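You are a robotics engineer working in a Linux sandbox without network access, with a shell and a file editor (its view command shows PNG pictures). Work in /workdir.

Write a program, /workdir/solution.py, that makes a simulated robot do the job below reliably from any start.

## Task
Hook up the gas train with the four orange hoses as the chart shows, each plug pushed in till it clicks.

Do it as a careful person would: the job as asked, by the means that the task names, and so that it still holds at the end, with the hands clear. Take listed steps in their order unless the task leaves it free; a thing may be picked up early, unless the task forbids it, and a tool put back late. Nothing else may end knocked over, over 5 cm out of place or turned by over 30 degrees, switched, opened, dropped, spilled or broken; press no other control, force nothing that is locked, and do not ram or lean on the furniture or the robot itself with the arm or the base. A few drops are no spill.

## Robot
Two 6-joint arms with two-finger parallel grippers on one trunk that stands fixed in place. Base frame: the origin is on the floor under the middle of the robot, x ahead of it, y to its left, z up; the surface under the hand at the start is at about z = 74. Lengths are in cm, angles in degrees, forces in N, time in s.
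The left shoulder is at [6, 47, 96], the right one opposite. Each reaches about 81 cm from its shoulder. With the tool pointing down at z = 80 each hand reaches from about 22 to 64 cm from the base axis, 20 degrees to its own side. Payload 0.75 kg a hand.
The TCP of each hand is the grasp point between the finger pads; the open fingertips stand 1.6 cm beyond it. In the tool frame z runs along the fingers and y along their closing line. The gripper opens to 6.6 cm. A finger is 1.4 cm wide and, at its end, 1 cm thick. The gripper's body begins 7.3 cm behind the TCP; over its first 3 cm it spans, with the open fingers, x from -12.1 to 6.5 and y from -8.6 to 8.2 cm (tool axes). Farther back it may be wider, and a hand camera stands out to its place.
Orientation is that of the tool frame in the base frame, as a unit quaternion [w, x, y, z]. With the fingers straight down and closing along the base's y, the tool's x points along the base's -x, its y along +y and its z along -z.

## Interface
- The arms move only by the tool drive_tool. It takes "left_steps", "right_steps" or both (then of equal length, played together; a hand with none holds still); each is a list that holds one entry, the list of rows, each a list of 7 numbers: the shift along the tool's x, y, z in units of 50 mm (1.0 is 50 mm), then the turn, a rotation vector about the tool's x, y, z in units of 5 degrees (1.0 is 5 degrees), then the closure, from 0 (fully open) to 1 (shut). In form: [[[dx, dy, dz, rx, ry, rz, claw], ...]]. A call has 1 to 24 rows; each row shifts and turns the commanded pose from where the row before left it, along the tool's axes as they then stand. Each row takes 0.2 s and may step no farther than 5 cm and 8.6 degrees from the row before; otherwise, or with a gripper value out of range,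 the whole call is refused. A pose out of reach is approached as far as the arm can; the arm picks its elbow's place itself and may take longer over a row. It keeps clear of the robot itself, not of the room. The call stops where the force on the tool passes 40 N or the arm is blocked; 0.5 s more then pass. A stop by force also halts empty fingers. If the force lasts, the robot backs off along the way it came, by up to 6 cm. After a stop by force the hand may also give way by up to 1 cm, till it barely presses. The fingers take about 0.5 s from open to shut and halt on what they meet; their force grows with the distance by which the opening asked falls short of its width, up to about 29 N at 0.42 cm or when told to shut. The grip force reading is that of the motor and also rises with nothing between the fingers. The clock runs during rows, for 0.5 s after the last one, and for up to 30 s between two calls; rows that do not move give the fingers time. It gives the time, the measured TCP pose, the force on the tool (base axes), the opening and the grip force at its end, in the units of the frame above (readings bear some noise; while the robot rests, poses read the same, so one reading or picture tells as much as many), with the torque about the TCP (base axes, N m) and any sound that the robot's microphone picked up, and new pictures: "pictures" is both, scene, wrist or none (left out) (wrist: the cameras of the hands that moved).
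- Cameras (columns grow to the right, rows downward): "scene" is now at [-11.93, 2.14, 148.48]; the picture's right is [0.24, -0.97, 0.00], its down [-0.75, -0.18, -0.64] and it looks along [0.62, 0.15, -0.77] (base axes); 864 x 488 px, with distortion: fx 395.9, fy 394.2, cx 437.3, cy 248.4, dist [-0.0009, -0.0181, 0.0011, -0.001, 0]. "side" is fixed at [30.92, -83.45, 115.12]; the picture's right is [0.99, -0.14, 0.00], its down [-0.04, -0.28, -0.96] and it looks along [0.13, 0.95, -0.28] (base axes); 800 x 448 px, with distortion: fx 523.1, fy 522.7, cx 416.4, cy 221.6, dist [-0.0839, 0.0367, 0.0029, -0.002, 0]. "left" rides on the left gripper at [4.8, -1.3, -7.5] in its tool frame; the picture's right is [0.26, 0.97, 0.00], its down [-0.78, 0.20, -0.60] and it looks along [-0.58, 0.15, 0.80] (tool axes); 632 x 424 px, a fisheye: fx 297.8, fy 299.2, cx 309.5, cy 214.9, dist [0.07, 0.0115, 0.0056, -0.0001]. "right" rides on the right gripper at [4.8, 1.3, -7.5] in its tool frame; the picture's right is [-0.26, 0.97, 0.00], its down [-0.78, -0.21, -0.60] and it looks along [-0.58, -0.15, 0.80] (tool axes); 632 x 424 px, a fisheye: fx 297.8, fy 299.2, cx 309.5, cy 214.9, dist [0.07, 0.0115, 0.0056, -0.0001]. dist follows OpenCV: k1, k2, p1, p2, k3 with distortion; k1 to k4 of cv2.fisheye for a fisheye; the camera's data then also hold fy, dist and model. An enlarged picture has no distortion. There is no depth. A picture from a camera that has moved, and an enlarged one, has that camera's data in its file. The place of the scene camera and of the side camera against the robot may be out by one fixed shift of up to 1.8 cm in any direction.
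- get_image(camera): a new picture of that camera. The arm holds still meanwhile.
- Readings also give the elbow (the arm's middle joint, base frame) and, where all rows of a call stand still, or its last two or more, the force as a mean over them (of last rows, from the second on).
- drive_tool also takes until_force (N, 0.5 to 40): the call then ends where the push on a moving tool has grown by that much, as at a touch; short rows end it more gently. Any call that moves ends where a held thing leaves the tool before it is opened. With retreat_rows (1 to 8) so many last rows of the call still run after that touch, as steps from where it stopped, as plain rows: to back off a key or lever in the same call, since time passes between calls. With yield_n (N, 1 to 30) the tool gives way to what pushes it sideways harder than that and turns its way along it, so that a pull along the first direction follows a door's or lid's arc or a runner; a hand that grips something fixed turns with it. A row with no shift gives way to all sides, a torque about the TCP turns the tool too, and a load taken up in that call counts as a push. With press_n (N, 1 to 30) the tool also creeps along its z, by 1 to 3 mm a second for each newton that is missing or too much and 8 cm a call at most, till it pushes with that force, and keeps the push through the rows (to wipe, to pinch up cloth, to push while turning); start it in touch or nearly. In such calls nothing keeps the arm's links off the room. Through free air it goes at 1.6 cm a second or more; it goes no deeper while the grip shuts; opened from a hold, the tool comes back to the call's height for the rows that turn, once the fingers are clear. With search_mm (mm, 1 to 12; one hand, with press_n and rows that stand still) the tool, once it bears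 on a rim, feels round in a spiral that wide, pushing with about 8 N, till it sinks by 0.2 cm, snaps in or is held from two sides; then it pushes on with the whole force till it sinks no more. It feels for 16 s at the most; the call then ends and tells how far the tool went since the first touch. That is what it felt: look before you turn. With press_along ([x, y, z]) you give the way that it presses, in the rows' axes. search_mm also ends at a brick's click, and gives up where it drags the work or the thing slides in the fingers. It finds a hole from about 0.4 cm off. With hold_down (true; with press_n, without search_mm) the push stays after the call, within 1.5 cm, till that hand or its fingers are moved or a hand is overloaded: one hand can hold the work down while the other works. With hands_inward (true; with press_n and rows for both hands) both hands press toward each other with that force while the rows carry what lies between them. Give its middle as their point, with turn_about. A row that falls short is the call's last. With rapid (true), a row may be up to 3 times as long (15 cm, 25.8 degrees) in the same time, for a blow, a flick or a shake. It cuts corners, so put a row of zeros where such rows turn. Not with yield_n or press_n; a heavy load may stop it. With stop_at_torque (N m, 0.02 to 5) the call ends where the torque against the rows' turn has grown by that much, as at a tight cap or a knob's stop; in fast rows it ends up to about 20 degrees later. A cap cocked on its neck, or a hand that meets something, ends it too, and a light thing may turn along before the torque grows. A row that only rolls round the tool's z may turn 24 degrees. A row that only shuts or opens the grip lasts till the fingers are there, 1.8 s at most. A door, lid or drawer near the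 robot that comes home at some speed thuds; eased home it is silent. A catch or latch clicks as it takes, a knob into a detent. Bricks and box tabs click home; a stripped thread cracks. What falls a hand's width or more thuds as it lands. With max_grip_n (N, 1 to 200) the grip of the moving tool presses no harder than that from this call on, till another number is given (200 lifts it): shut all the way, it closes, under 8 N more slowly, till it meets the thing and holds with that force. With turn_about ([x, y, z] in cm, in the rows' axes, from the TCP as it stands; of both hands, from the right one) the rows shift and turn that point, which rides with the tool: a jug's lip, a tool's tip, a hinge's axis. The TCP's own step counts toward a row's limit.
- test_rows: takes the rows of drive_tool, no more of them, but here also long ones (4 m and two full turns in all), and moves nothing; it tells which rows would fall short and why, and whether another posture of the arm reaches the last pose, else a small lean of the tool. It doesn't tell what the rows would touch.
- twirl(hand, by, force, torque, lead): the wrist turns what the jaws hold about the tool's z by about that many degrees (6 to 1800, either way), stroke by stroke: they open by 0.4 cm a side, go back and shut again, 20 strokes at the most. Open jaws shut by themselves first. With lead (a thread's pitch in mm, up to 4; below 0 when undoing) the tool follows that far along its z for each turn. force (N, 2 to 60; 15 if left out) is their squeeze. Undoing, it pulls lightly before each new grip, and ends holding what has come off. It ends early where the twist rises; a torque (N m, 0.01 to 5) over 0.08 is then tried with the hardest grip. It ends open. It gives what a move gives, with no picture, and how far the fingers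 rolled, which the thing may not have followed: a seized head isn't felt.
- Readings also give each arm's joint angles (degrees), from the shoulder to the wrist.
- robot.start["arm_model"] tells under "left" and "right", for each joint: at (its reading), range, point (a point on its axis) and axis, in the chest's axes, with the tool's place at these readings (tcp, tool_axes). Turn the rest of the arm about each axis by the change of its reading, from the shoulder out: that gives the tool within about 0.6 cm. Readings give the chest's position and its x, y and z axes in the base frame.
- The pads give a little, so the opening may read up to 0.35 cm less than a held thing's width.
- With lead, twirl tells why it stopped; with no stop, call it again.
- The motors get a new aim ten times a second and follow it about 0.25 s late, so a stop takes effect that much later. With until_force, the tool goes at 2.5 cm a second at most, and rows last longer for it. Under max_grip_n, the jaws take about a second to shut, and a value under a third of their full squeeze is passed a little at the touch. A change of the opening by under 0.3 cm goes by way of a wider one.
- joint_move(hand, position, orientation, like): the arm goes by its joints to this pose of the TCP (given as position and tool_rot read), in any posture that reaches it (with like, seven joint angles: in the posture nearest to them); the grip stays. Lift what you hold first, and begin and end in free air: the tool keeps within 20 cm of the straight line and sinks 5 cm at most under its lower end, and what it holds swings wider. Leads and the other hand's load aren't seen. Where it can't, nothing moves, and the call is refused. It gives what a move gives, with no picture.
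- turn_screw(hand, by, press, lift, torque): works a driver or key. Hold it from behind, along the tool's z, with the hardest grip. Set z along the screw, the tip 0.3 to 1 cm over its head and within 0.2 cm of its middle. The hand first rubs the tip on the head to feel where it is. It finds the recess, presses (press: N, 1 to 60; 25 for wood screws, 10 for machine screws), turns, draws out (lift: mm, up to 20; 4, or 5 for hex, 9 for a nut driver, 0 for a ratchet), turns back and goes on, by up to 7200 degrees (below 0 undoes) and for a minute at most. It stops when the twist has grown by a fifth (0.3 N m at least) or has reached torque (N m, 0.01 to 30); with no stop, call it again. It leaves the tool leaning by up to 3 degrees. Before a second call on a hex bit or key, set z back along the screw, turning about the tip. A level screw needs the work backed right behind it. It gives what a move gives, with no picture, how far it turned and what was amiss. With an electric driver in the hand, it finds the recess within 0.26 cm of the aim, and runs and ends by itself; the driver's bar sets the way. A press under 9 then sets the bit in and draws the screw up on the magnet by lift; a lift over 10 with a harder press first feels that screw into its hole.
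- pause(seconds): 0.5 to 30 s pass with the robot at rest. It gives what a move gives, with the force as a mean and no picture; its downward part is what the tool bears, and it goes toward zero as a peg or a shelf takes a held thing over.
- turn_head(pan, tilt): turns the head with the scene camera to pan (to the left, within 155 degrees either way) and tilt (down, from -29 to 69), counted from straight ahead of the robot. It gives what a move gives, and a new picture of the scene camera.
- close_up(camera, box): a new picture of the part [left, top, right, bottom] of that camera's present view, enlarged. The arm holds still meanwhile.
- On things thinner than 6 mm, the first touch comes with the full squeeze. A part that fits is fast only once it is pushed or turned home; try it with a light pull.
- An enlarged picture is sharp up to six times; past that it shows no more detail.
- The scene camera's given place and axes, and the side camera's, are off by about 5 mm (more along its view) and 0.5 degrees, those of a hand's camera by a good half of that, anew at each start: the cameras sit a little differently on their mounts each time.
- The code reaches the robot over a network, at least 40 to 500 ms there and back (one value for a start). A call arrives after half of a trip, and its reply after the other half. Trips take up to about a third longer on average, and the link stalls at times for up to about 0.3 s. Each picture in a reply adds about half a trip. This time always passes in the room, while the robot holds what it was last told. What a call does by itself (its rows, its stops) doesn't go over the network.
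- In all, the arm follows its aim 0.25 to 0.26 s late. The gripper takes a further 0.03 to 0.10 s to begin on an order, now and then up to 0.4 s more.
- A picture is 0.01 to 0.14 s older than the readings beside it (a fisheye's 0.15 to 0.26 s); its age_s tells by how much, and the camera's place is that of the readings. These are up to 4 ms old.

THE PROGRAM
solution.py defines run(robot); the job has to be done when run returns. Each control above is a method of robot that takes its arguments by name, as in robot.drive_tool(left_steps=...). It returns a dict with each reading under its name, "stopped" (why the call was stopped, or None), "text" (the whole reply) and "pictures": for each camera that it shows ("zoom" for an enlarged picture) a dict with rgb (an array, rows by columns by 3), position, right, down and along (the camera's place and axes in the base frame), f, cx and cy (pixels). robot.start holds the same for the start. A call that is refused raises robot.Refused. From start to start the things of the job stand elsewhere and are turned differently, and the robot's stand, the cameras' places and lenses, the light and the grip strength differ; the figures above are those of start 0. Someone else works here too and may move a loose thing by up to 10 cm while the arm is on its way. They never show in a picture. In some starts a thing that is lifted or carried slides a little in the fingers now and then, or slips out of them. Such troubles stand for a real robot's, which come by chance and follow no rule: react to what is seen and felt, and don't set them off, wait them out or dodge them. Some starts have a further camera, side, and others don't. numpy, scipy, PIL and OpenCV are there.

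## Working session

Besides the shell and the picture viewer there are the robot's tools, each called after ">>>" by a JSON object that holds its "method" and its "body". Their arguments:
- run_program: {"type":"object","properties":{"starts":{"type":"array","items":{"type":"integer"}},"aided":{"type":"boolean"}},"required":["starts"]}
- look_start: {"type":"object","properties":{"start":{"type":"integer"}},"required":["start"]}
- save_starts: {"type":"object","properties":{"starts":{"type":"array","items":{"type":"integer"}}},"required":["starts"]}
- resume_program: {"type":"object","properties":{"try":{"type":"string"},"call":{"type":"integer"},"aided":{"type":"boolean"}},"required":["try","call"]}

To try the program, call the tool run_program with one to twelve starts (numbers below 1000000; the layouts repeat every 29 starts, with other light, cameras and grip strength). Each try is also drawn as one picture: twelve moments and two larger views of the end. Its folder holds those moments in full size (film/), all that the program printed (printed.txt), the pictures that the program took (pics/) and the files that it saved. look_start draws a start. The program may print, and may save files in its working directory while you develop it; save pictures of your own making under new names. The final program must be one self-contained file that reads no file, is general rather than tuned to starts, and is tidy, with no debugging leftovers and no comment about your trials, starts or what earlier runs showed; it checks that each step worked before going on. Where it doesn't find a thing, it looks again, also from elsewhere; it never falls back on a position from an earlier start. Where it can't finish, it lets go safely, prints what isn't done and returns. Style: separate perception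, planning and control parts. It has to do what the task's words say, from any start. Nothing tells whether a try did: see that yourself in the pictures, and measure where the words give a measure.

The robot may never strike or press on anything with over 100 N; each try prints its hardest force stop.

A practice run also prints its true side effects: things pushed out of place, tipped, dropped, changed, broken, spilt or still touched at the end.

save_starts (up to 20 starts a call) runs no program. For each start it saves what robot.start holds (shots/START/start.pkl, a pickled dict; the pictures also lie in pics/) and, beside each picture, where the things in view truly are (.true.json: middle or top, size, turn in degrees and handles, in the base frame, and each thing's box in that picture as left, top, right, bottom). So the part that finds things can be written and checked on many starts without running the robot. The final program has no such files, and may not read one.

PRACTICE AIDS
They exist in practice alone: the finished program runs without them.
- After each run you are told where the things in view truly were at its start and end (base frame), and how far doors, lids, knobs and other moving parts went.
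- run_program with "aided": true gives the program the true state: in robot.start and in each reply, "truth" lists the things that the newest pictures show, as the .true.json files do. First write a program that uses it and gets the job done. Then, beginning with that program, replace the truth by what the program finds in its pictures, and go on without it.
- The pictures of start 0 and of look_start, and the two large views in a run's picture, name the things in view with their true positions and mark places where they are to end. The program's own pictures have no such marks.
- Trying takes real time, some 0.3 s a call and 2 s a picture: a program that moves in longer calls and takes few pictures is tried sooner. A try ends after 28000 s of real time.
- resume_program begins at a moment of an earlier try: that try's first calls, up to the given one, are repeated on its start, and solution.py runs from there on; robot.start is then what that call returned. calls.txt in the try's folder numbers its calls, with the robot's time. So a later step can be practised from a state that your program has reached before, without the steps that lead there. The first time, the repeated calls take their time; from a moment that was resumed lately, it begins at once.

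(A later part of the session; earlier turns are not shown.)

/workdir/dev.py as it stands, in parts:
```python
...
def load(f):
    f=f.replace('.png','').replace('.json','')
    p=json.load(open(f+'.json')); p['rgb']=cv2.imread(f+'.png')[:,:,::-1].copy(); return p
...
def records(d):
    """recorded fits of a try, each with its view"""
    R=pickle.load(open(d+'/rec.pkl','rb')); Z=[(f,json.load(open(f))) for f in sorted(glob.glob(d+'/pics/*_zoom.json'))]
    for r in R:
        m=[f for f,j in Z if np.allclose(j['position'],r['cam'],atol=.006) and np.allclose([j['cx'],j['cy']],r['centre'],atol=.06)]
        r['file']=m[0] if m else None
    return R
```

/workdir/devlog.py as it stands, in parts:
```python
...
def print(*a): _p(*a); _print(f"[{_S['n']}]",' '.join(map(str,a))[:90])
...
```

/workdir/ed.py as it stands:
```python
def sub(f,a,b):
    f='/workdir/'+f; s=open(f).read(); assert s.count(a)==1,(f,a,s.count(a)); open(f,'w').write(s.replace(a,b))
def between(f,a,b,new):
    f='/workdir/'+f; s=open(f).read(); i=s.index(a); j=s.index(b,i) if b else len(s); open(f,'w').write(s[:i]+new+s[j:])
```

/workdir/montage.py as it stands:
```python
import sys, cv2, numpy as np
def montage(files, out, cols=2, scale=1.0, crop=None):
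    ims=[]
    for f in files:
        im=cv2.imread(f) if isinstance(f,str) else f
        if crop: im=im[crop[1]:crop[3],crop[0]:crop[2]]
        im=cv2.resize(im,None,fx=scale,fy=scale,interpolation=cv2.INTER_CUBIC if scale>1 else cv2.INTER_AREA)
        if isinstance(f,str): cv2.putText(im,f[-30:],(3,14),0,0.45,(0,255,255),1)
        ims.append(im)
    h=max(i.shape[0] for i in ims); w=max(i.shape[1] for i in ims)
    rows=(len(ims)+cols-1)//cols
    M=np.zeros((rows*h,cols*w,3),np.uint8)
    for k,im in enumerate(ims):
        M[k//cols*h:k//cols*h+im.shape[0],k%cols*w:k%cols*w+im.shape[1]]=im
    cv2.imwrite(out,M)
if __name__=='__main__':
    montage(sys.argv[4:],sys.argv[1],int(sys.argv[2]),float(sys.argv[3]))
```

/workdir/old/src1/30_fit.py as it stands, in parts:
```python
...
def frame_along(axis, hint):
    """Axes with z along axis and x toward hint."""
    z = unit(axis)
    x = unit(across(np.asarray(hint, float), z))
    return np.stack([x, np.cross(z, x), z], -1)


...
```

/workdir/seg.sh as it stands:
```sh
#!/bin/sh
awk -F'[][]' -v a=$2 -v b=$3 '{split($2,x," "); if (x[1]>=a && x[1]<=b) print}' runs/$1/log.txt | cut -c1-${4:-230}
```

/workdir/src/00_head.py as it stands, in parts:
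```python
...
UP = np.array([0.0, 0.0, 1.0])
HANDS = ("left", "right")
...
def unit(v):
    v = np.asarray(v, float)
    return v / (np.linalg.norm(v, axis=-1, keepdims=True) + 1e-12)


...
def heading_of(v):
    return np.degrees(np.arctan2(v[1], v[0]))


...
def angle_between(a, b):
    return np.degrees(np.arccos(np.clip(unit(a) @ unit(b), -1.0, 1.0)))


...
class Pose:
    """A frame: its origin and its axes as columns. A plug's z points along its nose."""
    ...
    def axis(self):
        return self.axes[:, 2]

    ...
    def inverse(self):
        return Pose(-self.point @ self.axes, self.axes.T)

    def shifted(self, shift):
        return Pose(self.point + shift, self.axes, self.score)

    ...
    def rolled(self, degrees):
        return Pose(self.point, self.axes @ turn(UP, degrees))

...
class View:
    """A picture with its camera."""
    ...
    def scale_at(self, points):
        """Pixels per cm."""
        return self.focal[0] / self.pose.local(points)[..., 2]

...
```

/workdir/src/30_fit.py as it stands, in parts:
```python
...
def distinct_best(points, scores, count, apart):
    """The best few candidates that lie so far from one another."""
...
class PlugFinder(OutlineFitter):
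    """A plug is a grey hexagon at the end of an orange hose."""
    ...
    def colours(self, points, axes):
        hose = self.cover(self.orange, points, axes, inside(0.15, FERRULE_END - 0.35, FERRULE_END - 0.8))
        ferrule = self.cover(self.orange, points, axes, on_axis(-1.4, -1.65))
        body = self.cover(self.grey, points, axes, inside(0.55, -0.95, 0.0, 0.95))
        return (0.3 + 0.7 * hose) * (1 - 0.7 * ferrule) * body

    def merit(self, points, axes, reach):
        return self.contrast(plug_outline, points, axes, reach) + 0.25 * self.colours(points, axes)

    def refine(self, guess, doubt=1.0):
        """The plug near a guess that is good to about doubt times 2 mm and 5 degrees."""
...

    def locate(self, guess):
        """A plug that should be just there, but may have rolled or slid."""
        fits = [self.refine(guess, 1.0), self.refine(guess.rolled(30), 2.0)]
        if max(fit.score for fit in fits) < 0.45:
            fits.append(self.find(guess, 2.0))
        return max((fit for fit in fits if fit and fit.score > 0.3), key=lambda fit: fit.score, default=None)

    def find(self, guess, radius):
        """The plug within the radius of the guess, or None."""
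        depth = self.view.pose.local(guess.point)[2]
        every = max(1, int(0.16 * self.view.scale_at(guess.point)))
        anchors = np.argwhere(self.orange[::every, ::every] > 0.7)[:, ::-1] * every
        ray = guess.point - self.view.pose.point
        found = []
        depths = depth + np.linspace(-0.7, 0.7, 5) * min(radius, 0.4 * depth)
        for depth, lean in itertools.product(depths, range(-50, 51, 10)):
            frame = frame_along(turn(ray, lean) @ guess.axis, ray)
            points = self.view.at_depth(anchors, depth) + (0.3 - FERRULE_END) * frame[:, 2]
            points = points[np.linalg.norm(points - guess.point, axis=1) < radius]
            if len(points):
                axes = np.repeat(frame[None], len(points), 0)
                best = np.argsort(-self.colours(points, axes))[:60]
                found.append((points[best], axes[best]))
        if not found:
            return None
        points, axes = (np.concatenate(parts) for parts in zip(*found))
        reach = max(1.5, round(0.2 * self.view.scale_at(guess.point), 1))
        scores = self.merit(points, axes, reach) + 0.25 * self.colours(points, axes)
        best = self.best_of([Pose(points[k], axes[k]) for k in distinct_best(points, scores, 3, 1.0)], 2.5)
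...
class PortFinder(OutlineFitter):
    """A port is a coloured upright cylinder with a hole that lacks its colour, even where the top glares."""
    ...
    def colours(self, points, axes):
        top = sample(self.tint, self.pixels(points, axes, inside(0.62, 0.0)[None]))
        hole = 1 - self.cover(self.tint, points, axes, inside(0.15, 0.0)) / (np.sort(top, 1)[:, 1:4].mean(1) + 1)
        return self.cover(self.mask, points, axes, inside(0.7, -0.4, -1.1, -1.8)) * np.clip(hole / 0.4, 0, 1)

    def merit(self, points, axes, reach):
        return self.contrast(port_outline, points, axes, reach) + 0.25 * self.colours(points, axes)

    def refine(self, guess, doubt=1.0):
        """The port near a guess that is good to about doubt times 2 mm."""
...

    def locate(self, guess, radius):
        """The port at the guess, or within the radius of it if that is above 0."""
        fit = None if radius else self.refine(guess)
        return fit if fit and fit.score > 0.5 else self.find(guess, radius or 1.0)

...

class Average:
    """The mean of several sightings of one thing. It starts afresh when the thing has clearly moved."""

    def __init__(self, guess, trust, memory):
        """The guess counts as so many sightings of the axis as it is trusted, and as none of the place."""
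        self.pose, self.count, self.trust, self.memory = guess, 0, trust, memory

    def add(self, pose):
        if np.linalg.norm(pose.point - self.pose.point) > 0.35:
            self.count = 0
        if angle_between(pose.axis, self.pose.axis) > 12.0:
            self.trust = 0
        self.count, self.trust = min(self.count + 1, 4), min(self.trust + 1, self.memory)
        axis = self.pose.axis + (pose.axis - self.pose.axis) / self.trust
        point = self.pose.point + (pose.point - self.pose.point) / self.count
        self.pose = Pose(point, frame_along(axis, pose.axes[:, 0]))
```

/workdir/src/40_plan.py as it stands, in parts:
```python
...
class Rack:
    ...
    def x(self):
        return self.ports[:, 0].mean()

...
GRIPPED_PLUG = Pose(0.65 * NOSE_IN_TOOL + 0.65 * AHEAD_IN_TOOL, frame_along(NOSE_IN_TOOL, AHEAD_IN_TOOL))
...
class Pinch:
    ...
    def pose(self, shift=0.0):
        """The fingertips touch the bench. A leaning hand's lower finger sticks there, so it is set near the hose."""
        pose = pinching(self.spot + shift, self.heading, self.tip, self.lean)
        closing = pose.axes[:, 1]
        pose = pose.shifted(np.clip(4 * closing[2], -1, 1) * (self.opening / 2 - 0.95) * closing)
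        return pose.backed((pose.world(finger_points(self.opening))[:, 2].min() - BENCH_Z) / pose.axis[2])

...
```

View /workdir/v/a.png

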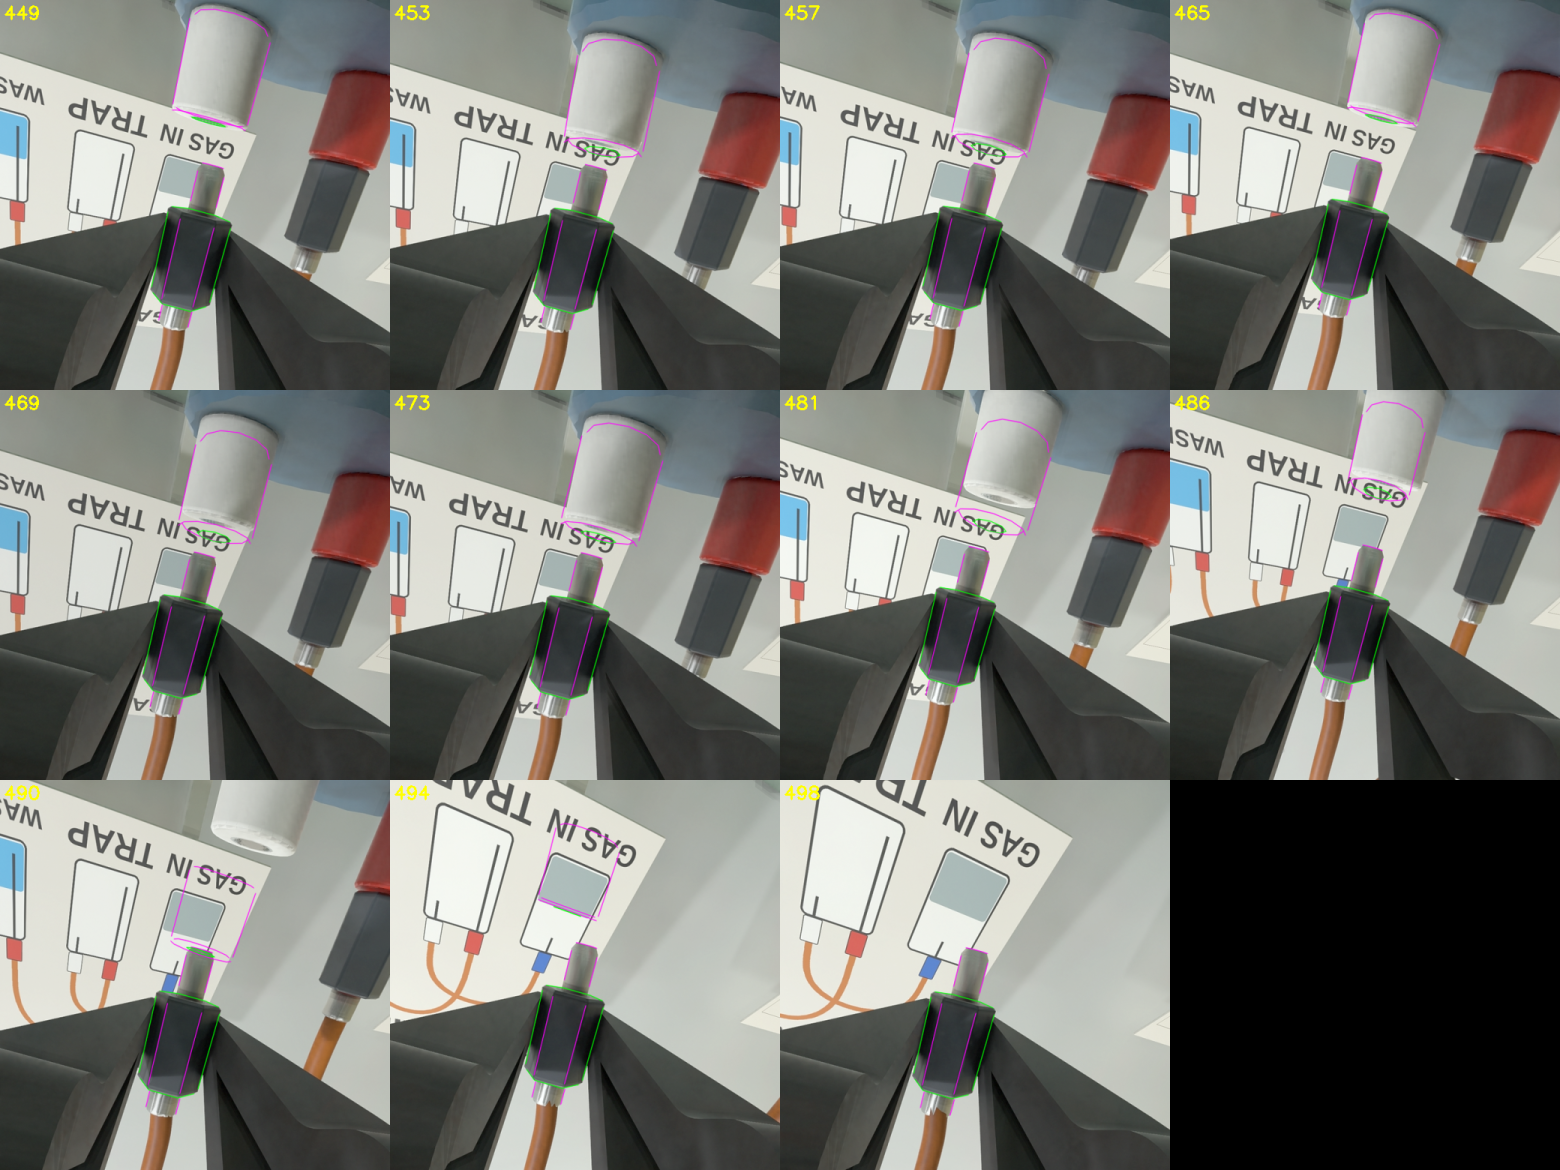

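```bash
cd /workdir && cat > t_pstat.py <<'EOF'
from dev import *
rows=[]
for d in sorted(glob.glob('runs/03[1-9]*')):
    try: R=[r for r in pickle.load(open(d+'/rec.pkl','rb')) if r['cls']=='PortFinder']
    except Exception: continue
    groups=[]
    for r in R:
        if r['args'][0]>2 and (not groups or r['n']-groups[-1][-1]['n']>3): groups.append([])
        groups[-1].append(r)
    for g in groups:
        ok=[r for r in g if r['res']]
        if len(ok)<3: continue
        best=sorted(ok,key=lambda r:-r['res'][2])[:max(3,len(ok)//2)]
        P=np.median([r['res'][0] for r in best],0); A=unit(np.median([r['res'][1][:,2] for r in best],0))
        for k,r in enumerate(g):
            if r['res']: rows.append((d[5:],r['n'],r['colour'],k,r['res'][2],np.linalg.norm(r['res'][0]-P),angle_between(r['res'][1][:,2],A),angle_between(r['res'][1][:,2],r['guess'][1][:,2]),np.linalg.norm(r['res'][0]-r['guess'][0]),np.linalg.norm(r['res'][0]-ok[0]['res'][0])))
            else: print('none',d[5:],r['n'],r['colour'],k)
for c in ('red','blue','white'):
    X=np.array([r[3:] for r in rows if r[2]==c and not(r[0]=='036_start131' and 440<r[1]<505)])
    print(c,len(X),'score',np.percentile(X[:,1],[0,1,5,25,50]),'off',np.percentile(X[:,2],[50,95,99,100]),'tilt',np.percentile(X[:,3],[50,95,99,100]),'tilt to guess',np.percentile(X[X[:,0]>0,4],[50,95,99,100]),'first',np.percentile(X[X[:,0]==0,4],[50,95,100]),'from first',np.percentile(X[:,6],[50,95,99,100]))
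for r in rows:
    if (r[4]<0.5 or r[5]>0.45 or r[6]>5) and not(r[0]=='036_start131' and 440<r[1]<505): print(r[:4],np.array(r[4:]))
EOF
python3 t_pstat.py
```

```text
none 031_start10 45 white 3
none 034_start24 160 red 1
none 036_start131 446 white 1
none 036_start131 484 white 15
none 036_start131 496 white 21
none 036_start131 498 white 22
none 036_start131 500 white 23
red 555 score [0.47 0.52 0.57 0.61 0.64] off [0.1  0.3  0.44 1.22] tilt [0.71 3.77 4.21 4.37] tilt to guess [1.58 3.48 4.01 4.26] first [2.77 5.83 6.49] from first [0.21 0.5  0.59 1.27]
blue 148 score [0.55 0.55 0.61 0.63 0.64] off [0.1  0.33 0.43 0.5 ] tilt [0.49 2.37 3.29 3.38] tilt to guess [0.93 2.44 3.13 3.32] first [2.44 4.9  5.52] from first [0.26 0.52 0.57 0.63]
white 488 score [0.43 0.46 0.52 0.58 0.63] off [0.11 0.29 0.55 0.62] tilt [0.3  0.83 1.23 2.26] tilt to guess [0.41 0.85 0.99 1.95] first [1.98 4.48 5.8 ] from first [0.2  0.46 0.55 0.66]
('031_start11', 76, 'red', 0) [0.72 0.54 1.73 3.44 2.51 0.  ]
('031_start11', 264, 'white', 2) [0.44 0.03 0.73 0.76 0.13 0.24]
('031_start11', 266, 'white', 3) [0.47 0.1  0.68 0.5  0.14 0.28]
('031_start11', 268, 'white', 4) [0.46 0.12 0.51 0.2  0.12 0.32]
('031_start11', 270, 'white', 5) [0.44 0.14 0.72 0.39 0.1  0.32]
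('031_start11', 272, 'white', 6) [0.45 0.11 0.61 0.28 0.06 0.3 ]
('031_start12', 382, 'white', 4) [0.47 0.2  0.66 0.52 0.2  0.3 ]
('032_start13', 233, 'red', 0) [0.71 0.51 0.   0.81 0.08 0.  ]
('032_start13', 235, 'red', 1) [0.47 0.21 1.62 1.62 0.65 0.65]
('032_start16', 43, 'red', 3) [0.64 1.22 1.58 2.22 1.38 1.27]
('033_start17', 270, 'red', 0) [0.73 0.52 2.12 2.04 0.46 0.  ]
('033_start17', 272, 'red', 1) [0.48 0.14 2.76 0.82 0.42 0.42]
('034_start22', 36, 'white', 0) [0.67 0.48 0.74 3.87 1.48 0.  ]
('035_start25', 407, 'white', 4) [0.52 0.54 0.87 0.85 0.53 0.42]
('035_start26', 223, 'red', 0) [0.71 0.49 2.21 4.03 0.58 0.  ]
('035_start26', 387, 'white', 2) [0.47 0.2  0.63 0.71 0.21 0.3 ]
('035_start26', 389, 'white', 3) [0.45 0.25 0.56 0.41 0.19 0.34]
('035_start26', 395, 'white', 4) [0.49 0.18 0.22 0.05 0.13 0.34]
('035_start26', 397, 'white', 5) [0.43 0.25 0.45 0.24 0.12 0.35]
('035_start27', 172, 'white', 5) [0.5  0.24 0.72 0.46 0.14 0.3 ]
('036_start119', 283, 'white', 0) [0.71 0.62 1.25 3.58 0.63 0.  ]
('036_start119', 285, 'white', 1) [0.47 0.37 1.2  0.69 0.41 0.41]
('036_start125', 325, 'blue', 0) [0.71 0.5  2.77 2.85 0.33 0.  ]
('036_start126', 97, 'white', 3) [0.54 0.46 0.74 0.8  0.53 0.46]
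('036_start126', 99, 'white', 4) [0.6  0.55 1.06 0.92 0.08 0.54]
('036_start126', 101, 'white', 5) [0.55 0.57 2.26 1.95 0.14 0.6 ]
('036_start126', 107, 'white', 6) [0.58 0.59 1.05 0.41 0.09 0.59]
('036_start126', 109, 'white', 7) [0.57 0.56 1.69 0.98 0.12 0.6 ]
```

```bash
cd /workdir && ./seg.sh 032_start16 36 47 140; python3 - <<'EOF'
from ed import *
between('src/30_fit.py','    def locate(self, guess, radius):\n        """The port at','class Average:','''    def locate(self, guess):
        """A port that was seen just there before, or None."""
        return (self.most_likely([self.refine(guess)], guess, 0.8, 5.0, 0.5)
                or self.most_likely(self.fits_round(guess, 0.8), guess, 0.8, 5.0, 0.4))

    def find(self, guess, radius):
        """The port within the radius of the guess and about as high, or None."""
        return self.most_likely(self.fits_round(guess, radius), guess, 1.3 * radius, 11.0, 0.4)

    @staticmethod
    def most_likely(fits, guess, distance, tilt, score):
        """The best fit within these bounds. The chart behind the rack has marks that look much like a white port."""
        return max((fit for fit in fits if fit.score > score and np.linalg.norm(fit.point - guess.point) < distance
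                    and angle_between(fit.axis, guess.axis) < tilt), key=lambda fit: fit.score, default=None)

    def fits_round(self, guess, radius):
        ray = guess.point - self.view.pose.point
        fine, coarse = (np.arange(-radius, radius + 0.01, step) for step in (0.15, 0.4))
        shifts = np.array(list(itertools.product(fine, fine, coarse))) @ frame_along(ray, UP).T
        points = guess.point + shifts[(np.abs(shifts[:, 2]) < 1.4) & (np.linalg.norm(shifts, axis=1) < 1.2 * radius)]
        axes = np.repeat(guess.axes[None], len(points), 0)
        best = np.argsort(-self.colours(points, axes))[:1500]
        points, axes = points[best], axes[best]
        scores = self.merit(points, axes, round(0.15 * self.view.scale_at(guess.point), 1))
        return [self.refine(Pose(points[k], guess.axes), 2.0) for k in distinct_best(points, scores, 4, 0.7)]


''')
EOF
cat > t_ploc.py <<'EOF'
from dev import *
def replay(d,a=0,b=1e9,verbose=False):
    R=[r for r in records(d) if r['cls']=='PortFinder' and a<=r['n']<=b and r['file']]; last=-99; out=[]
    for r in R:
        F=PortFinder(View(load(r['file'])),r['colour'])
        if r['args'][0]>2 and r['n']-last>3: mouth=Average(Pose(*r['guess']),0,6)
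        last=r['n']
        f=F.locate(mouth.pose) if mouth.count else F.find(mouth.pose,r['args'][0])
        if f: mouth.add(f)
        diff=None if not(f and r['res']) else np.linalg.norm(f.point-r['res'][0])
        if verbose or diff is None or diff>0.15: print(d[5:],r['n'],r['colour'],f and (f.point,f.axis,round(f.score,2)),'was',r['res'] and (r['res'][0],round(r['res'][2],2)),flush=True)
        out.append(diff)
    return out
if __name__=='__main__':
    replay('runs/036_start131',440,492,True)
EOF
python3 t_ploc.py | sed 's/array//g'
```

```text
[ 36    85s]     r [44.88  6.91 95.77] F[-2 -6  1] w1.51 q[ 66  42  68 -76  44  93] 
[ 37    85s] PlugFinder locate [45.35  6.91 95.21] [ 0.08  0.   -1.  ] s0.53 d[ 0.08 -0.01  0.09] true [47.1, 4.3, 94.0] yaw 119.0 tilt 2
[ 37    85s] PortFinder locate [45.67  7.52 91.  ] [-0.12 -0.    0.99] s0.59 d[0.03 0.17 0.15] 
[ 37    85s] sight nose(ahead,left,up) [-0.07 -0.51  1.86] tilt [-1.  0.] held [-0.31  0.12 -0.  ] [-1. -0.]
[ 38    90s]     r [44.84  7.41 94.71] F[-3 -7  1] w1.51 q[ 66  44  68 -78  43  94] 
[ 39    92s]     r [44.51  7.66 94.85] F[-3 -5  0] w1.51 q[ 66  44  68 -78  43  95] 
[ 40    92s] PlugFinder locate [44.22  7.55 94.05] [ 0.45  0.1  -0.89] s0.54 d[-0.73 -0.13 -0.21] true [46.8, 5.1, 93.1] yaw 120.0 tilt 3
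[ 40    92s] PortFinder locate [45.62  7.65 90.88] [-0.05  0.01  1.  ] s0.62 d[-0.03  0.22 -0.05] 
[ 40    92s] sight nose(ahead,left,up) [-0.13  0.35  1.04] tilt [22. -2.] held [-1.06 -0.03  0.11] [20.  2.]
[ 41    98s]     r [45.64  7.8  94.88] F[ -7 -13  -2] w1.51 q[ 62  50  43 -35  57  54] 
[ 42   100s]     r [45.82  7.92 95.27] F[-3 -3  1] w1.51 q[ 62  50  42 -34  56  54] 
[ 43   100s] PlugFinder locate [45.95  7.86 94.51] [-0.21 -0.07 -0.98] s0.48 d[ 0.7   0.11 -0.14] true [46.8, 6.4, 93.6] yaw 122.0 tilt 20
[ 43   100s] PortFinder locate [46.55  6.46 90.95] [-0.13  0.02  0.99] s0.64 d[ 0.9  -1.05  0.04] 
[ 43   100s] sight nose(ahead,left,up) [-0.43  1.52  1.33] tilt [-18.   3.] held [-0.35  0.1   0.06] [ 3. -0.]
[ 44   107s]     r [46.39  6.21 93.68] F[ 6 10 -1] w1.51 q[ 64  44  66 -70  43  86] 
[ 45   109s]     r [45.71  6.34 94.92] F[-4 -8  0] w1.52 q[ 64  42  67 -70  43  86] 
[ 46   109s] PlugFinder locate [46.01  6.33 94.26] [ 0.09 -0.01 -1.  ] s0.45 d[-0.05  0.    0.03] true [47.7, 3.9, 93.1] yaw 120.0 tilt 2
[ 46   109s] PortFinder locate [45.71  7.34 90.84] [-0.11 -0.    0.99] s0.64 d[-0.84  0.88 -0.11] 
[ 46   109s] sight nose(ahead,left,up) [ 0.26 -1.19  0.95] tilt [-1. -0.] held [-0.37  0.09  0.04] [ 2. -0.]
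[ 47   114s]     r [45.46  7.4  94.47] F[-2 -6  1] w1.52 q[ 65  44  64 -70  43  86] 
036_start131 444 white (([51.94, 12.04, 90.36]), ([-0.02,  0.01,  1.  ]), np.float32(0.72)) was (([51.94, 12.04, 90.36]), 0.72)
036_start131 446 white None was None
036_start131 449 white (([51.99, 12.03, 89.86]), ([0.04, 0.01, 1.  ]), np.float32(0.51)) was (([51.99, 12.03, 89.86]), 0.51)
036_start131 451 white None was (([51.77, 12.01, 89.87]), 0.5)
036_start131 453 white (([51.94, 12.07, 89.83]), ([0.06, 0.  , 1.  ]), np.float32(0.45)) was (([51.46, 12.01, 89.96]), 0.4)
036_start131 455 white (([52.  , 12.06, 89.85]), ([0.04, 0.  , 1.  ]), np.float32(0.52)) was (([52.06, 12.07, 89.83]), 0.56)
036_start131 457 white None was (([51.72, 11.98, 90.  ]), 0.45)
036_start131 459 white (([52.08, 12.06, 89.77]), ([ 0., -0.,  1.]), np.float32(0.54)) was (([51.66, 11.98, 89.97]), 0.51)
036_start131 465 white (([52.01, 12.02, 89.95]), ([0.03, 0.  , 1.  ]), np.float32(0.53)) was (([52.04, 12.03, 89.94]), 0.55)
036_start131 467 white (([52.07, 12.04, 89.81]), ([-0.01, -0.01,  1.  ]), np.float32(0.53)) was (([51.45, 11.75, 90.06]), 0.42)
036_start131 469 white (([51.98, 12.08, 89.77]), ([0.05, 0.01, 1.  ]), np.float32(0.47)) was (([51.71, 12.  , 90.08]), 0.41)
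036_start131 471 white (([52.07, 12.06, 89.88]), ([0.03, 0.01, 1.  ]), np.float32(0.51)) was (([52.08, 12.05, 89.88]), 0.52)
036_start131 473 white (([52.09, 12.03, 89.85]), ([-0.01, -0.  ,  1.  ]), np.float32(0.53)) was (([51.71, 11.88, 90.05]), 0.46)
036_start131 475 white (([52.06, 12.04, 89.93]), ([-0.01, -0.  ,  1.  ]), np.float32(0.53)) was (([51.63, 11.88, 90.07]), 0.46)
036_start131 481 white (([51.92, 12.06, 89.75]), ([ 0.01, -0.01,  1.  ]), np.float32(0.49)) was (([51.72, 11.93, 90.39]), 0.39)
036_start131 484 white None was None
036_start131 486 white None was (([53.1 , 12.22, 90.03]), 0.42)
036_start131 488 white (([52.25, 12.08, 89.7 ]), ([0.06, 0.  , 1.  ]), np.float32(0.44)) was (([52.37, 11.74, 91.66]), 0.43)
036_start131 490 white (([51.94, 11.98, 89.84]), ([-0., -0.,  1.]), np.float32(0.44)) was (([53.76, 12.08, 92.31]), 0.37)
036_start131 492 white None was (([56.8 , 12.31, 92.51]), 0.42)
```

```bash
cd /workdir && cat > t_hstat.py <<'EOF'
from dev import *
def tool(r,h):
    p,q,w=r['tools'][h]; return Pose(p,Rotation.from_quat(np.roll(q,-1)).as_matrix())
N=0;bad=[]
for d in sorted(glob.glob('runs/03[1-9]*')+glob.glob('runs/0[4-9]*')):
    try: R=pickle.load(open(d+'/rec.pkl','rb'))
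    except Exception: continue
    groups=[];prev=None
    for r in R:
        if r['cls']=='PlugFinder':
            if r['fn']=='locate':
                if prev!='locate': groups.append([])
                groups[-1].append(r)
            prev=r['fn']
    for g in groups:
        h=min(HANDS,key=lambda h:np.linalg.norm(np.array(g[0]['tools'][h][0])-g[0]['guess'][0]))
        X=[]
        for r in g:
            if not r['res']: X.append(None); continue
            P=GRIPPED_PLUG.inverse()@tool(r,h).inverse()@Pose(*r['res'][:2]); X.append(np.r_[P.point,np.degrees(P.axis[:2]),r['res'][2],r['n']])
        N+=len(X); Y=np.array([x for x in X if x is not None]); m=np.median(Y,0)
        off=np.linalg.norm(Y[:,:3]-m[:3],axis=1); t=np.linalg.norm(Y[:,3:5]-m[3:5],axis=1)
        if len(Y)<len(X) or off.max()>0.35 or t.max()>8:
            print(d[5:],g[0]['n'],h,' '.join('None' if x is None else f"({x[0]:.2f},{x[2]:.2f},{x[3]:.0f},s{x[5]:.2f})" for x in X[:16]))
print(N)
EOF
python3 t_hstat.py
```

```text
031_start12 262 right (-0.27,-0.39,-3,s0.60) (-0.40,-0.40,-2,s0.58) (-0.35,-0.43,-11,s0.58) (-0.37,-0.43,-11,s0.59) (-0.39,-0.43,-11,s0.59)
031_start12 372 right (0.05,-0.01,-1,s0.67) (-0.51,0.07,14,s0.63) (0.03,0.02,-1,s0.59) (-0.00,-0.05,0,s0.56) (-0.17,-0.04,4,s0.58)
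032_start15 128 left (-0.05,-0.34,3,s0.63) (0.51,-0.23,-2,s0.62) (0.16,-0.30,1,s0.60) (0.11,-0.34,3,s0.61) (0.05,-0.33,2,s0.60) (-0.29,-0.36,6,s0.60) (-0.27,-0.36,5,s0.62)
032_start16 35 right (-0.35,0.04,-1,s0.55) (-0.27,-0.04,-2,s0.53) (-1.06,0.11,20,s0.54) (-0.35,0.06,3,s0.48) (-0.40,0.03,2,s0.45) (-0.27,0.01,-2,s0.47)
032_start16 242 left (-0.13,-0.23,-1,s0.59) (-0.18,-0.23,0,s0.60) (-0.32,-0.23,3,s0.55) (-0.70,-0.21,7,s0.53) (-0.34,-0.17,6,s0.56) (-0.23,-0.21,1,s0.56)
033_start18 119 left (0.25,0.18,9,s0.60) (0.65,0.33,11,s0.56) (0.29,0.27,14,s0.58) (0.30,0.28,14,s0.58) (0.62,0.40,14,s0.54) (0.30,0.28,14,s0.58)
033_start18 268 left (-0.00,0.10,-1,s0.67) (0.01,0.10,-1,s0.66) (-0.09,0.10,1,s0.61) (-0.15,0.16,-9,s0.60) (-0.09,0.11,0,s0.62) (-0.02,0.12,-0,s0.59) (-0.05,0.10,0,s0.60)
034_start23 163 right (0.20,-0.14,-3,s0.66) (0.13,-0.15,-3,s0.65) (-0.02,-0.15,2,s0.57) (-0.22,-0.20,6,s0.61) (-0.31,-0.17,9,s0.62) (0.08,-0.20,-3,s0.57) (0.06,-0.18,-1,s0.58) (0.07,-0.20,-1,s0.59) (0.06,-0.19,-1,s0.59) (0.08,-0.19,-2,s0.60) (0.06,-0.20,-1,s0.57)
035_start25 36 right (-0.20,-0.27,0,s0.63) (-0.21,-0.25,0,s0.65) (-0.23,-0.24,1,s0.65) (-0.21,-0.26,1,s0.65) (-0.32,-0.22,-8,s0.58) (-0.26,-0.24,-6,s0.62) (-0.31,-0.27,-6,s0.58)
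035_start25 397 left (0.23,0.22,4,s0.67) (0.13,0.18,4,s0.63) (0.08,0.24,0,s0.62) (0.18,0.30,-12,s0.62) (0.15,0.19,4,s0.63) (0.18,0.20,3,s0.62) (0.08,0.20,4,s0.61)
036_start119 243 right (0.30,-0.14,-1,s0.69) (0.09,-0.17,1,s0.63) (0.52,-0.02,-3,s0.63) (0.46,-0.09,-1,s0.61) (0.46,-0.07,-2,s0.61) (0.22,-0.14,1,s0.63) (0.48,-0.08,-1,s0.60) (0.50,-0.06,-2,s0.62)
036_start126 89 left (-0.05,0.24,7,s0.59) (-0.11,0.21,6,s0.60) (-0.12,0.33,-11,s0.60) (-0.18,0.28,-12,s0.64) (-0.17,0.30,-10,s0.64) (-0.19,0.29,-11,s0.65) (-0.21,0.33,-10,s0.66) (-0.23,0.27,-11,s0.65)
036_start126 378 left (0.28,-0.34,7,s0.62) (0.30,-0.35,7,s0.60) (0.24,-0.36,8,s0.58) (0.59,-0.28,5,s0.51) (0.14,-0.67,11,s0.66) (0.16,-0.64,11,s0.67) (0.18,-0.60,11,s0.67) (0.11,-0.63,11,s0.65) (0.17,-0.63,11,s0.67) (0.19,-0.57,11,s0.64) (0.16,-0.62,11,s0.61) (0.24,-0.62,12,s0.64) (0.24,-0.63,12,s0.64) (0.20,-0.61,12,s0.65) (0.57,-0.61,10,s0.61) (0.25,-0.61,12,s0.58)
036_start132 177 left (-0.40,0.19,2,s0.66) (-0.42,0.19,2,s0.63) (-0.38,0.21,2,s0.57) (0.34,0.35,-3,s0.54) (0.33,0.43,-4,s0.57) (0.24,0.59,-3,s0.56) (0.38,0.57,-3,s0.54) (0.30,0.36,-3,s0.55) (0.33,0.35,-4,s0.55) (0.31,0.39,-5,s0.55) (0.34,0.49,-5,s0.56) (0.37,0.38,-4,s0.57) (-0.41,0.21,3,s0.63) (-0.41,0.33,2,s0.63) (-0.36,0.38,3,s0.65) (-0.29,0.29,-4,s0.64)
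1217
```

```bash
cd /workdir && cat > t_hloc.py <<'EOF'
from dev import *
def tool(r,h):
    p,q,w=r['tools'][h]; return Pose(p,Rotation.from_quat(np.roll(q,-1)).as_matrix())
cases=[('036_start132',177,228,'left'),('036_start126',378,386,'left'),('036_start126',430,442,'left'),('036_start119',243,262,'right'),('033_start18',119,131,'left'),('032_start16',35,47,'right'),('031_start12',372,383,'right'),('034_start23',163,174,'right')]
ims=[]
for d,a,b,h in cases:
    print(d)
    for r in records('runs/'+d):
        if r['cls']=='PlugFinder' and a<=r['n']<=b and r['file']:
            F=PlugFinder(View(load(r['file']))); g=Pose(*r['guess']); ray=unit(g.point-F.view.pose.point); t=time.time()
            fits=[Pose(*r['res'])]+[F.refine(g.shifted(s*ray).rolled(k),1.0) for s in (-0.6,0.0,0.6) for k in (0,20,-20)]
            T=GRIPPED_PLUG.inverse()@tool(r,h).inverse()
            fits=[fits[0]]+sorted(fits[1:],key=lambda f:-f.score)[:3]
            print('  ',r['n'],' '.join(f"({(T@f).point[0]:.2f},{(T@f).point[2]:.2f},{np.degrees((T@f).axis[0]):.0f},r{heading_of((T@f).axes[:,0])%60:.0f},s{f.score:.2f})" for f in fits),round(time.time()-t,1))
EOF
python3 t_hloc.py
```

```text
036_start132
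   177 (-0.40,0.19,2,r56,s0.66) (-0.40,0.19,2,r56,s0.66) (-0.41,0.19,2,r56,s0.66) (-0.41,0.19,2,r56,s0.63) 1.4
   179 (-0.42,0.19,2,r55,s0.63) (-0.43,0.19,2,r55,s0.63) (-0.43,0.19,3,r55,s0.63) (-0.43,0.19,2,r55,s0.63) 1.5
   182 (-0.38,0.21,2,r56,s0.57) (-0.38,0.21,2,r56,s0.58) (-0.38,0.21,2,r56,s0.58) (-0.36,0.21,1,r56,s0.57) 1.4
   184 (0.34,0.35,-3,r32,s0.54) (-0.28,0.26,-5,r59,s0.57) (-0.28,0.27,-7,r56,s0.57) (-0.28,0.27,-6,r59,s0.57) 1.5
   186 (0.33,0.43,-4,r26,s0.57) (0.32,0.43,-4,r26,s0.57) (0.33,0.43,-4,r26,s0.57) (0.29,0.42,-3,r29,s0.57) 1.5
   193 (0.24,0.59,-3,r29,s0.56) (-0.38,0.45,2,r56,s0.58) (0.26,0.60,-3,r28,s0.57) (0.25,0.59,-3,r28,s0.57) 1.7
   195 (0.38,0.57,-3,r31,s0.54) (0.32,0.56,-2,r21,s0.58) (0.31,0.56,-2,r25,s0.57) (0.30,0.55,-2,r25,s0.57) 1.6
   202 (0.30,0.36,-3,r29,s0.55) (-0.26,0.22,0,r56,s0.57) (0.12,0.32,-1,r7,s0.55) (0.31,0.36,-3,r28,s0.55) 2.3
   204 (0.33,0.35,-4,r24,s0.55) (-0.29,0.23,-2,r58,s0.63) (-0.29,0.23,-2,r58,s0.63) (-0.29,0.23,-2,r58,s0.63) 1.7
   206 (0.31,0.39,-5,r28,s0.55) (-0.25,0.24,1,r56,s0.56) (0.26,0.37,-4,r25,s0.55) (0.22,0.37,-4,r30,s0.54) 1.5
   208 (0.34,0.49,-5,r24,s0.56) (0.35,0.49,-5,r24,s0.56) (0.34,0.49,-5,r24,s0.56) (0.34,0.49,-5,r24,s0.56) 1.8
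   214 (0.37,0.38,-4,r19,s0.57) (-0.25,0.22,1,r56,s0.57) (-0.25,0.23,1,r56,s0.57) (-0.25,0.23,1,r56,s0.57) 1.5
   217 (-0.41,0.21,3,r56,s0.63) (-0.39,0.21,2,r56,s0.63) (-0.39,0.21,2,r57,s0.63) (-0.38,0.22,2,r57,s0.63) 1.6
   219 (-0.41,0.33,2,r56,s0.63) (-0.39,0.33,1,r57,s0.65) (-0.40,0.33,1,r57,s0.64) (-0.43,0.32,2,r56,s0.63) 1.5
   225 (-0.36,0.38,3,r56,s0.65) (-0.41,0.37,4,r59,s0.65) (-0.37,0.38,3,r56,s0.65) (-0.36,0.38,3,r56,s0.65) 1.5
   227 (-0.29,0.29,-4,r1,s0.64) (-0.29,0.29,-3,r1,s0.64) (-0.29,0.29,-4,r1,s0.64) (-0.29,0.29,-4,r1,s0.64) 1.5
036_start126
   378 (0.28,-0.34,7,r0,s0.62) (0.28,-0.34,7,r0,s0.62) (0.28,-0.34,7,r0,s0.62) (0.28,-0.34,7,r0,s0.62) 1.5
   380 (0.30,-0.35,7,r0,s0.60) (0.25,-0.36,7,r59,s0.62) (0.41,-0.33,7,r1,s0.61) (0.41,-0.33,7,r1,s0.61) 1.5
   383 (0.24,-0.36,8,r59,s0.58) (0.04,-0.39,8,r58,s0.60) (0.26,-0.36,7,r59,s0.58) (0.68,-0.29,4,r60,s0.53) 2.1
   385 (0.59,-0.28,5,r59,s0.51) (0.03,-0.36,9,r23,s0.55) (0.04,-0.36,8,r9,s0.51) (0.66,-0.26,5,r60,s0.51) 1.5
036_start126
   431 (0.24,-0.62,12,r1,s0.64) (0.24,-0.62,12,r0,s0.64) (0.24,-0.62,12,r0,s0.64) (0.24,-0.62,12,r1,s0.64) 1.6
   433 (0.24,-0.63,12,r0,s0.64) (0.24,-0.63,12,r58,s0.64) (0.24,-0.63,12,r0,s0.64) (0.24,-0.63,12,r0,s0.64) 1.5
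   435 (0.20,-0.61,12,r0,s0.65) (0.20,-0.61,12,r60,s0.65) (0.20,-0.61,12,r0,s0.65) (0.20,-0.61,12,r0,s0.65) 1.5
   437 (0.57,-0.61,10,r2,s0.61) (0.57,-0.61,10,r3,s0.61) (0.57,-0.61,10,r3,s0.61) (0.57,-0.61,10,r3,s0.61) 2.0
   439 (0.25,-0.61,12,r57,s0.58) (0.57,-0.57,10,r3,s0.59) (0.57,-0.57,10,r3,s0.59) (0.25,-0.61,12,r57,s0.59) 1.7
   441 (0.54,-0.56,10,r3,s0.61) (0.53,-0.56,10,r3,s0.61) (0.53,-0.56,10,r3,s0.61) (0.53,-0.56,10,r3,s0.61) 1.5
036_start119
   243 (0.30,-0.14,-1,r2,s0.69) (0.30,-0.14,-1,r2,s0.69) (0.30,-0.14,-1,r2,s0.69) (0.31,-0.14,-1,r2,s0.69) 1.5
   245 (0.09,-0.17,1,r3,s0.63) (0.10,-0.17,1,r3,s0.63) (0.10,-0.17,1,r3,s0.63) (0.09,-0.17,1,r3,s0.63) 1.6
   248 (0.52,-0.02,-3,r57,s0.63) (0.50,-0.02,-2,r57,s0.63) (0.50,-0.02,-2,r57,s0.63) (0.50,-0.02,-2,r57,s0.63) 1.7
   250 (0.46,-0.09,-1,r58,s0.61) (0.46,-0.09,-1,r58,s0.61) (0.46,-0.09,-1,r58,s0.61) (0.46,-0.09,-1,r58,s0.61) 1.6
   252 (0.46,-0.07,-2,r57,s0.61) (0.45,-0.07,-2,r57,s0.61) (0.46,-0.06,-2,r57,s0.61) (0.47,-0.06,-2,r57,s0.61) 1.5
   254 (0.22,-0.14,1,r3,s0.63) (0.17,-0.15,1,r3,s0.62) (0.12,-0.16,1,r3,s0.62) (0.48,-0.09,-2,r50,s0.55) 1.5
   256 (0.48,-0.08,-1,r57,s0.60) (0.48,-0.08,-1,r57,s0.60) (0.48,-0.08,-1,r57,s0.60) (0.49,-0.08,-2,r57,s0.60) 1.5
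   258 (0.50,-0.06,-2,r57,s0.62) (0.50,-0.06,-2,r57,s0.62) (0.50,-0.06,-2,r57,s0.62) (0.50,-0.06,-2,r57,s0.62) 1.5
033_start18
   119 (0.25,0.18,9,r51,s0.60) (0.23,0.18,8,r51,s0.61) (0.24,0.18,8,r51,s0.61) (0.24,0.18,8,r52,s0.60) 1.5
   121 (0.65,0.33,11,r43,s0.56) (0.34,0.26,13,r49,s0.62) (0.67,0.33,11,r41,s0.56) (0.57,0.31,11,r44,s0.56) 1.4
   124 (0.29,0.27,14,r31,s0.58) (0.26,0.27,14,r58,s0.60) (0.26,0.27,14,r58,s0.60) (0.29,0.27,14,r31,s0.58) 2.0
   126 (0.30,0.28,14,r33,s0.58) (0.30,0.28,14,r59,s0.61) (0.32,0.29,14,r1,s0.60) (0.30,0.28,14,r32,s0.59) 1.5
   128 (0.62,0.40,14,r35,s0.54) (0.25,0.30,14,r59,s0.62) (0.24,0.30,14,r59,s0.62) (0.28,0.31,14,r1,s0.61) 1.5
   130 (0.30,0.28,14,r29,s0.58) (0.28,0.28,14,r59,s0.61) (0.27,0.28,14,r59,s0.61) (0.28,0.28,14,r33,s0.58) 1.4
032_start16
   35 (-0.35,0.04,-1,r15,s0.55) (-0.35,0.04,-1,r15,s0.55) (-0.35,0.04,-2,r15,s0.55) (-0.26,0.06,-2,r44,s0.53) 1.7
   37 (-0.27,-0.04,-2,r43,s0.53) (-0.31,-0.05,-1,r19,s0.58) (-0.28,-0.05,-2,r46,s0.53) (-0.29,-0.05,-2,r46,s0.53) 1.5
   40 (-1.06,0.11,20,r53,s0.54) (-0.15,0.04,-2,r30,s0.54) (-0.30,0.00,-1,r26,s0.49) (-0.28,0.00,-2,r42,s0.49) 1.9
   43 (-0.35,0.06,3,r38,s0.48) (-0.68,-0.02,9,r47,s0.49) (-0.68,0.12,26,r45,s0.49) (-0.83,0.01,10,r31,s0.48) 1.6
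   46 (-0.40,0.03,2,r44,s0.45) (-0.43,-0.01,7,r12,s0.55) (-0.49,0.03,5,r45,s0.52) (-0.47,0.03,4,r45,s0.51) 1.5
031_start12
   372 (0.05,-0.01,-1,r5,s0.67) (0.05,-0.01,-1,r5,s0.67) (0.05,-0.01,-1,r5,s0.67) (0.05,-0.01,-1,r5,s0.67) 1.4
   374 (-0.51,0.07,14,r9,s0.63) (0.06,0.00,-1,r6,s0.64) (0.06,-0.00,-1,r6,s0.64) (0.05,-0.00,-1,r6,s0.64) 1.4
   377 (0.03,0.02,-1,r4,s0.59) (0.03,0.02,-1,r4,s0.59) (0.03,0.02,-1,r4,s0.59) (0.03,0.02,-1,r4,s0.59) 1.9
   380 (-0.00,-0.05,0,r59,s0.56) (-0.04,-0.05,1,r5,s0.60) (-0.01,-0.05,0,r60,s0.56) (0.00,-0.05,0,r59,s0.56) 1.6
   382 (-0.17,-0.04,4,r5,s0.58) (-0.16,-0.03,4,r5,s0.59) (-0.17,-0.04,4,r5,s0.58) (-0.17,-0.04,4,r5,s0.58) 1.9
034_start23
   163 (0.20,-0.14,-3,r53,s0.66) (0.15,-0.15,-3,r60,s0.67) (0.15,-0.15,-3,r0,s0.67) (0.15,-0.15,-3,r0,s0.67) 1.4
   165 (0.13,-0.15,-3,r50,s0.65) (0.13,-0.15,-2,r50,s0.65) (0.13,-0.15,-2,r50,s0.65) (0.14,-0.15,-3,r50,s0.65) 1.7
   168 (-0.02,-0.15,2,r50,s0.57) (0.02,-0.16,0,r60,s0.63) (0.06,-0.15,-1,r59,s0.63) (-0.10,-0.16,4,r0,s0.59) 1.9
   170 (-0.22,-0.20,6,r1,s0.61) (-0.22,-0.20,5,r1,s0.61) (-0.22,-0.20,5,r1,s0.61) (-0.22,-0.20,5,r1,s0.61) 1.7
```

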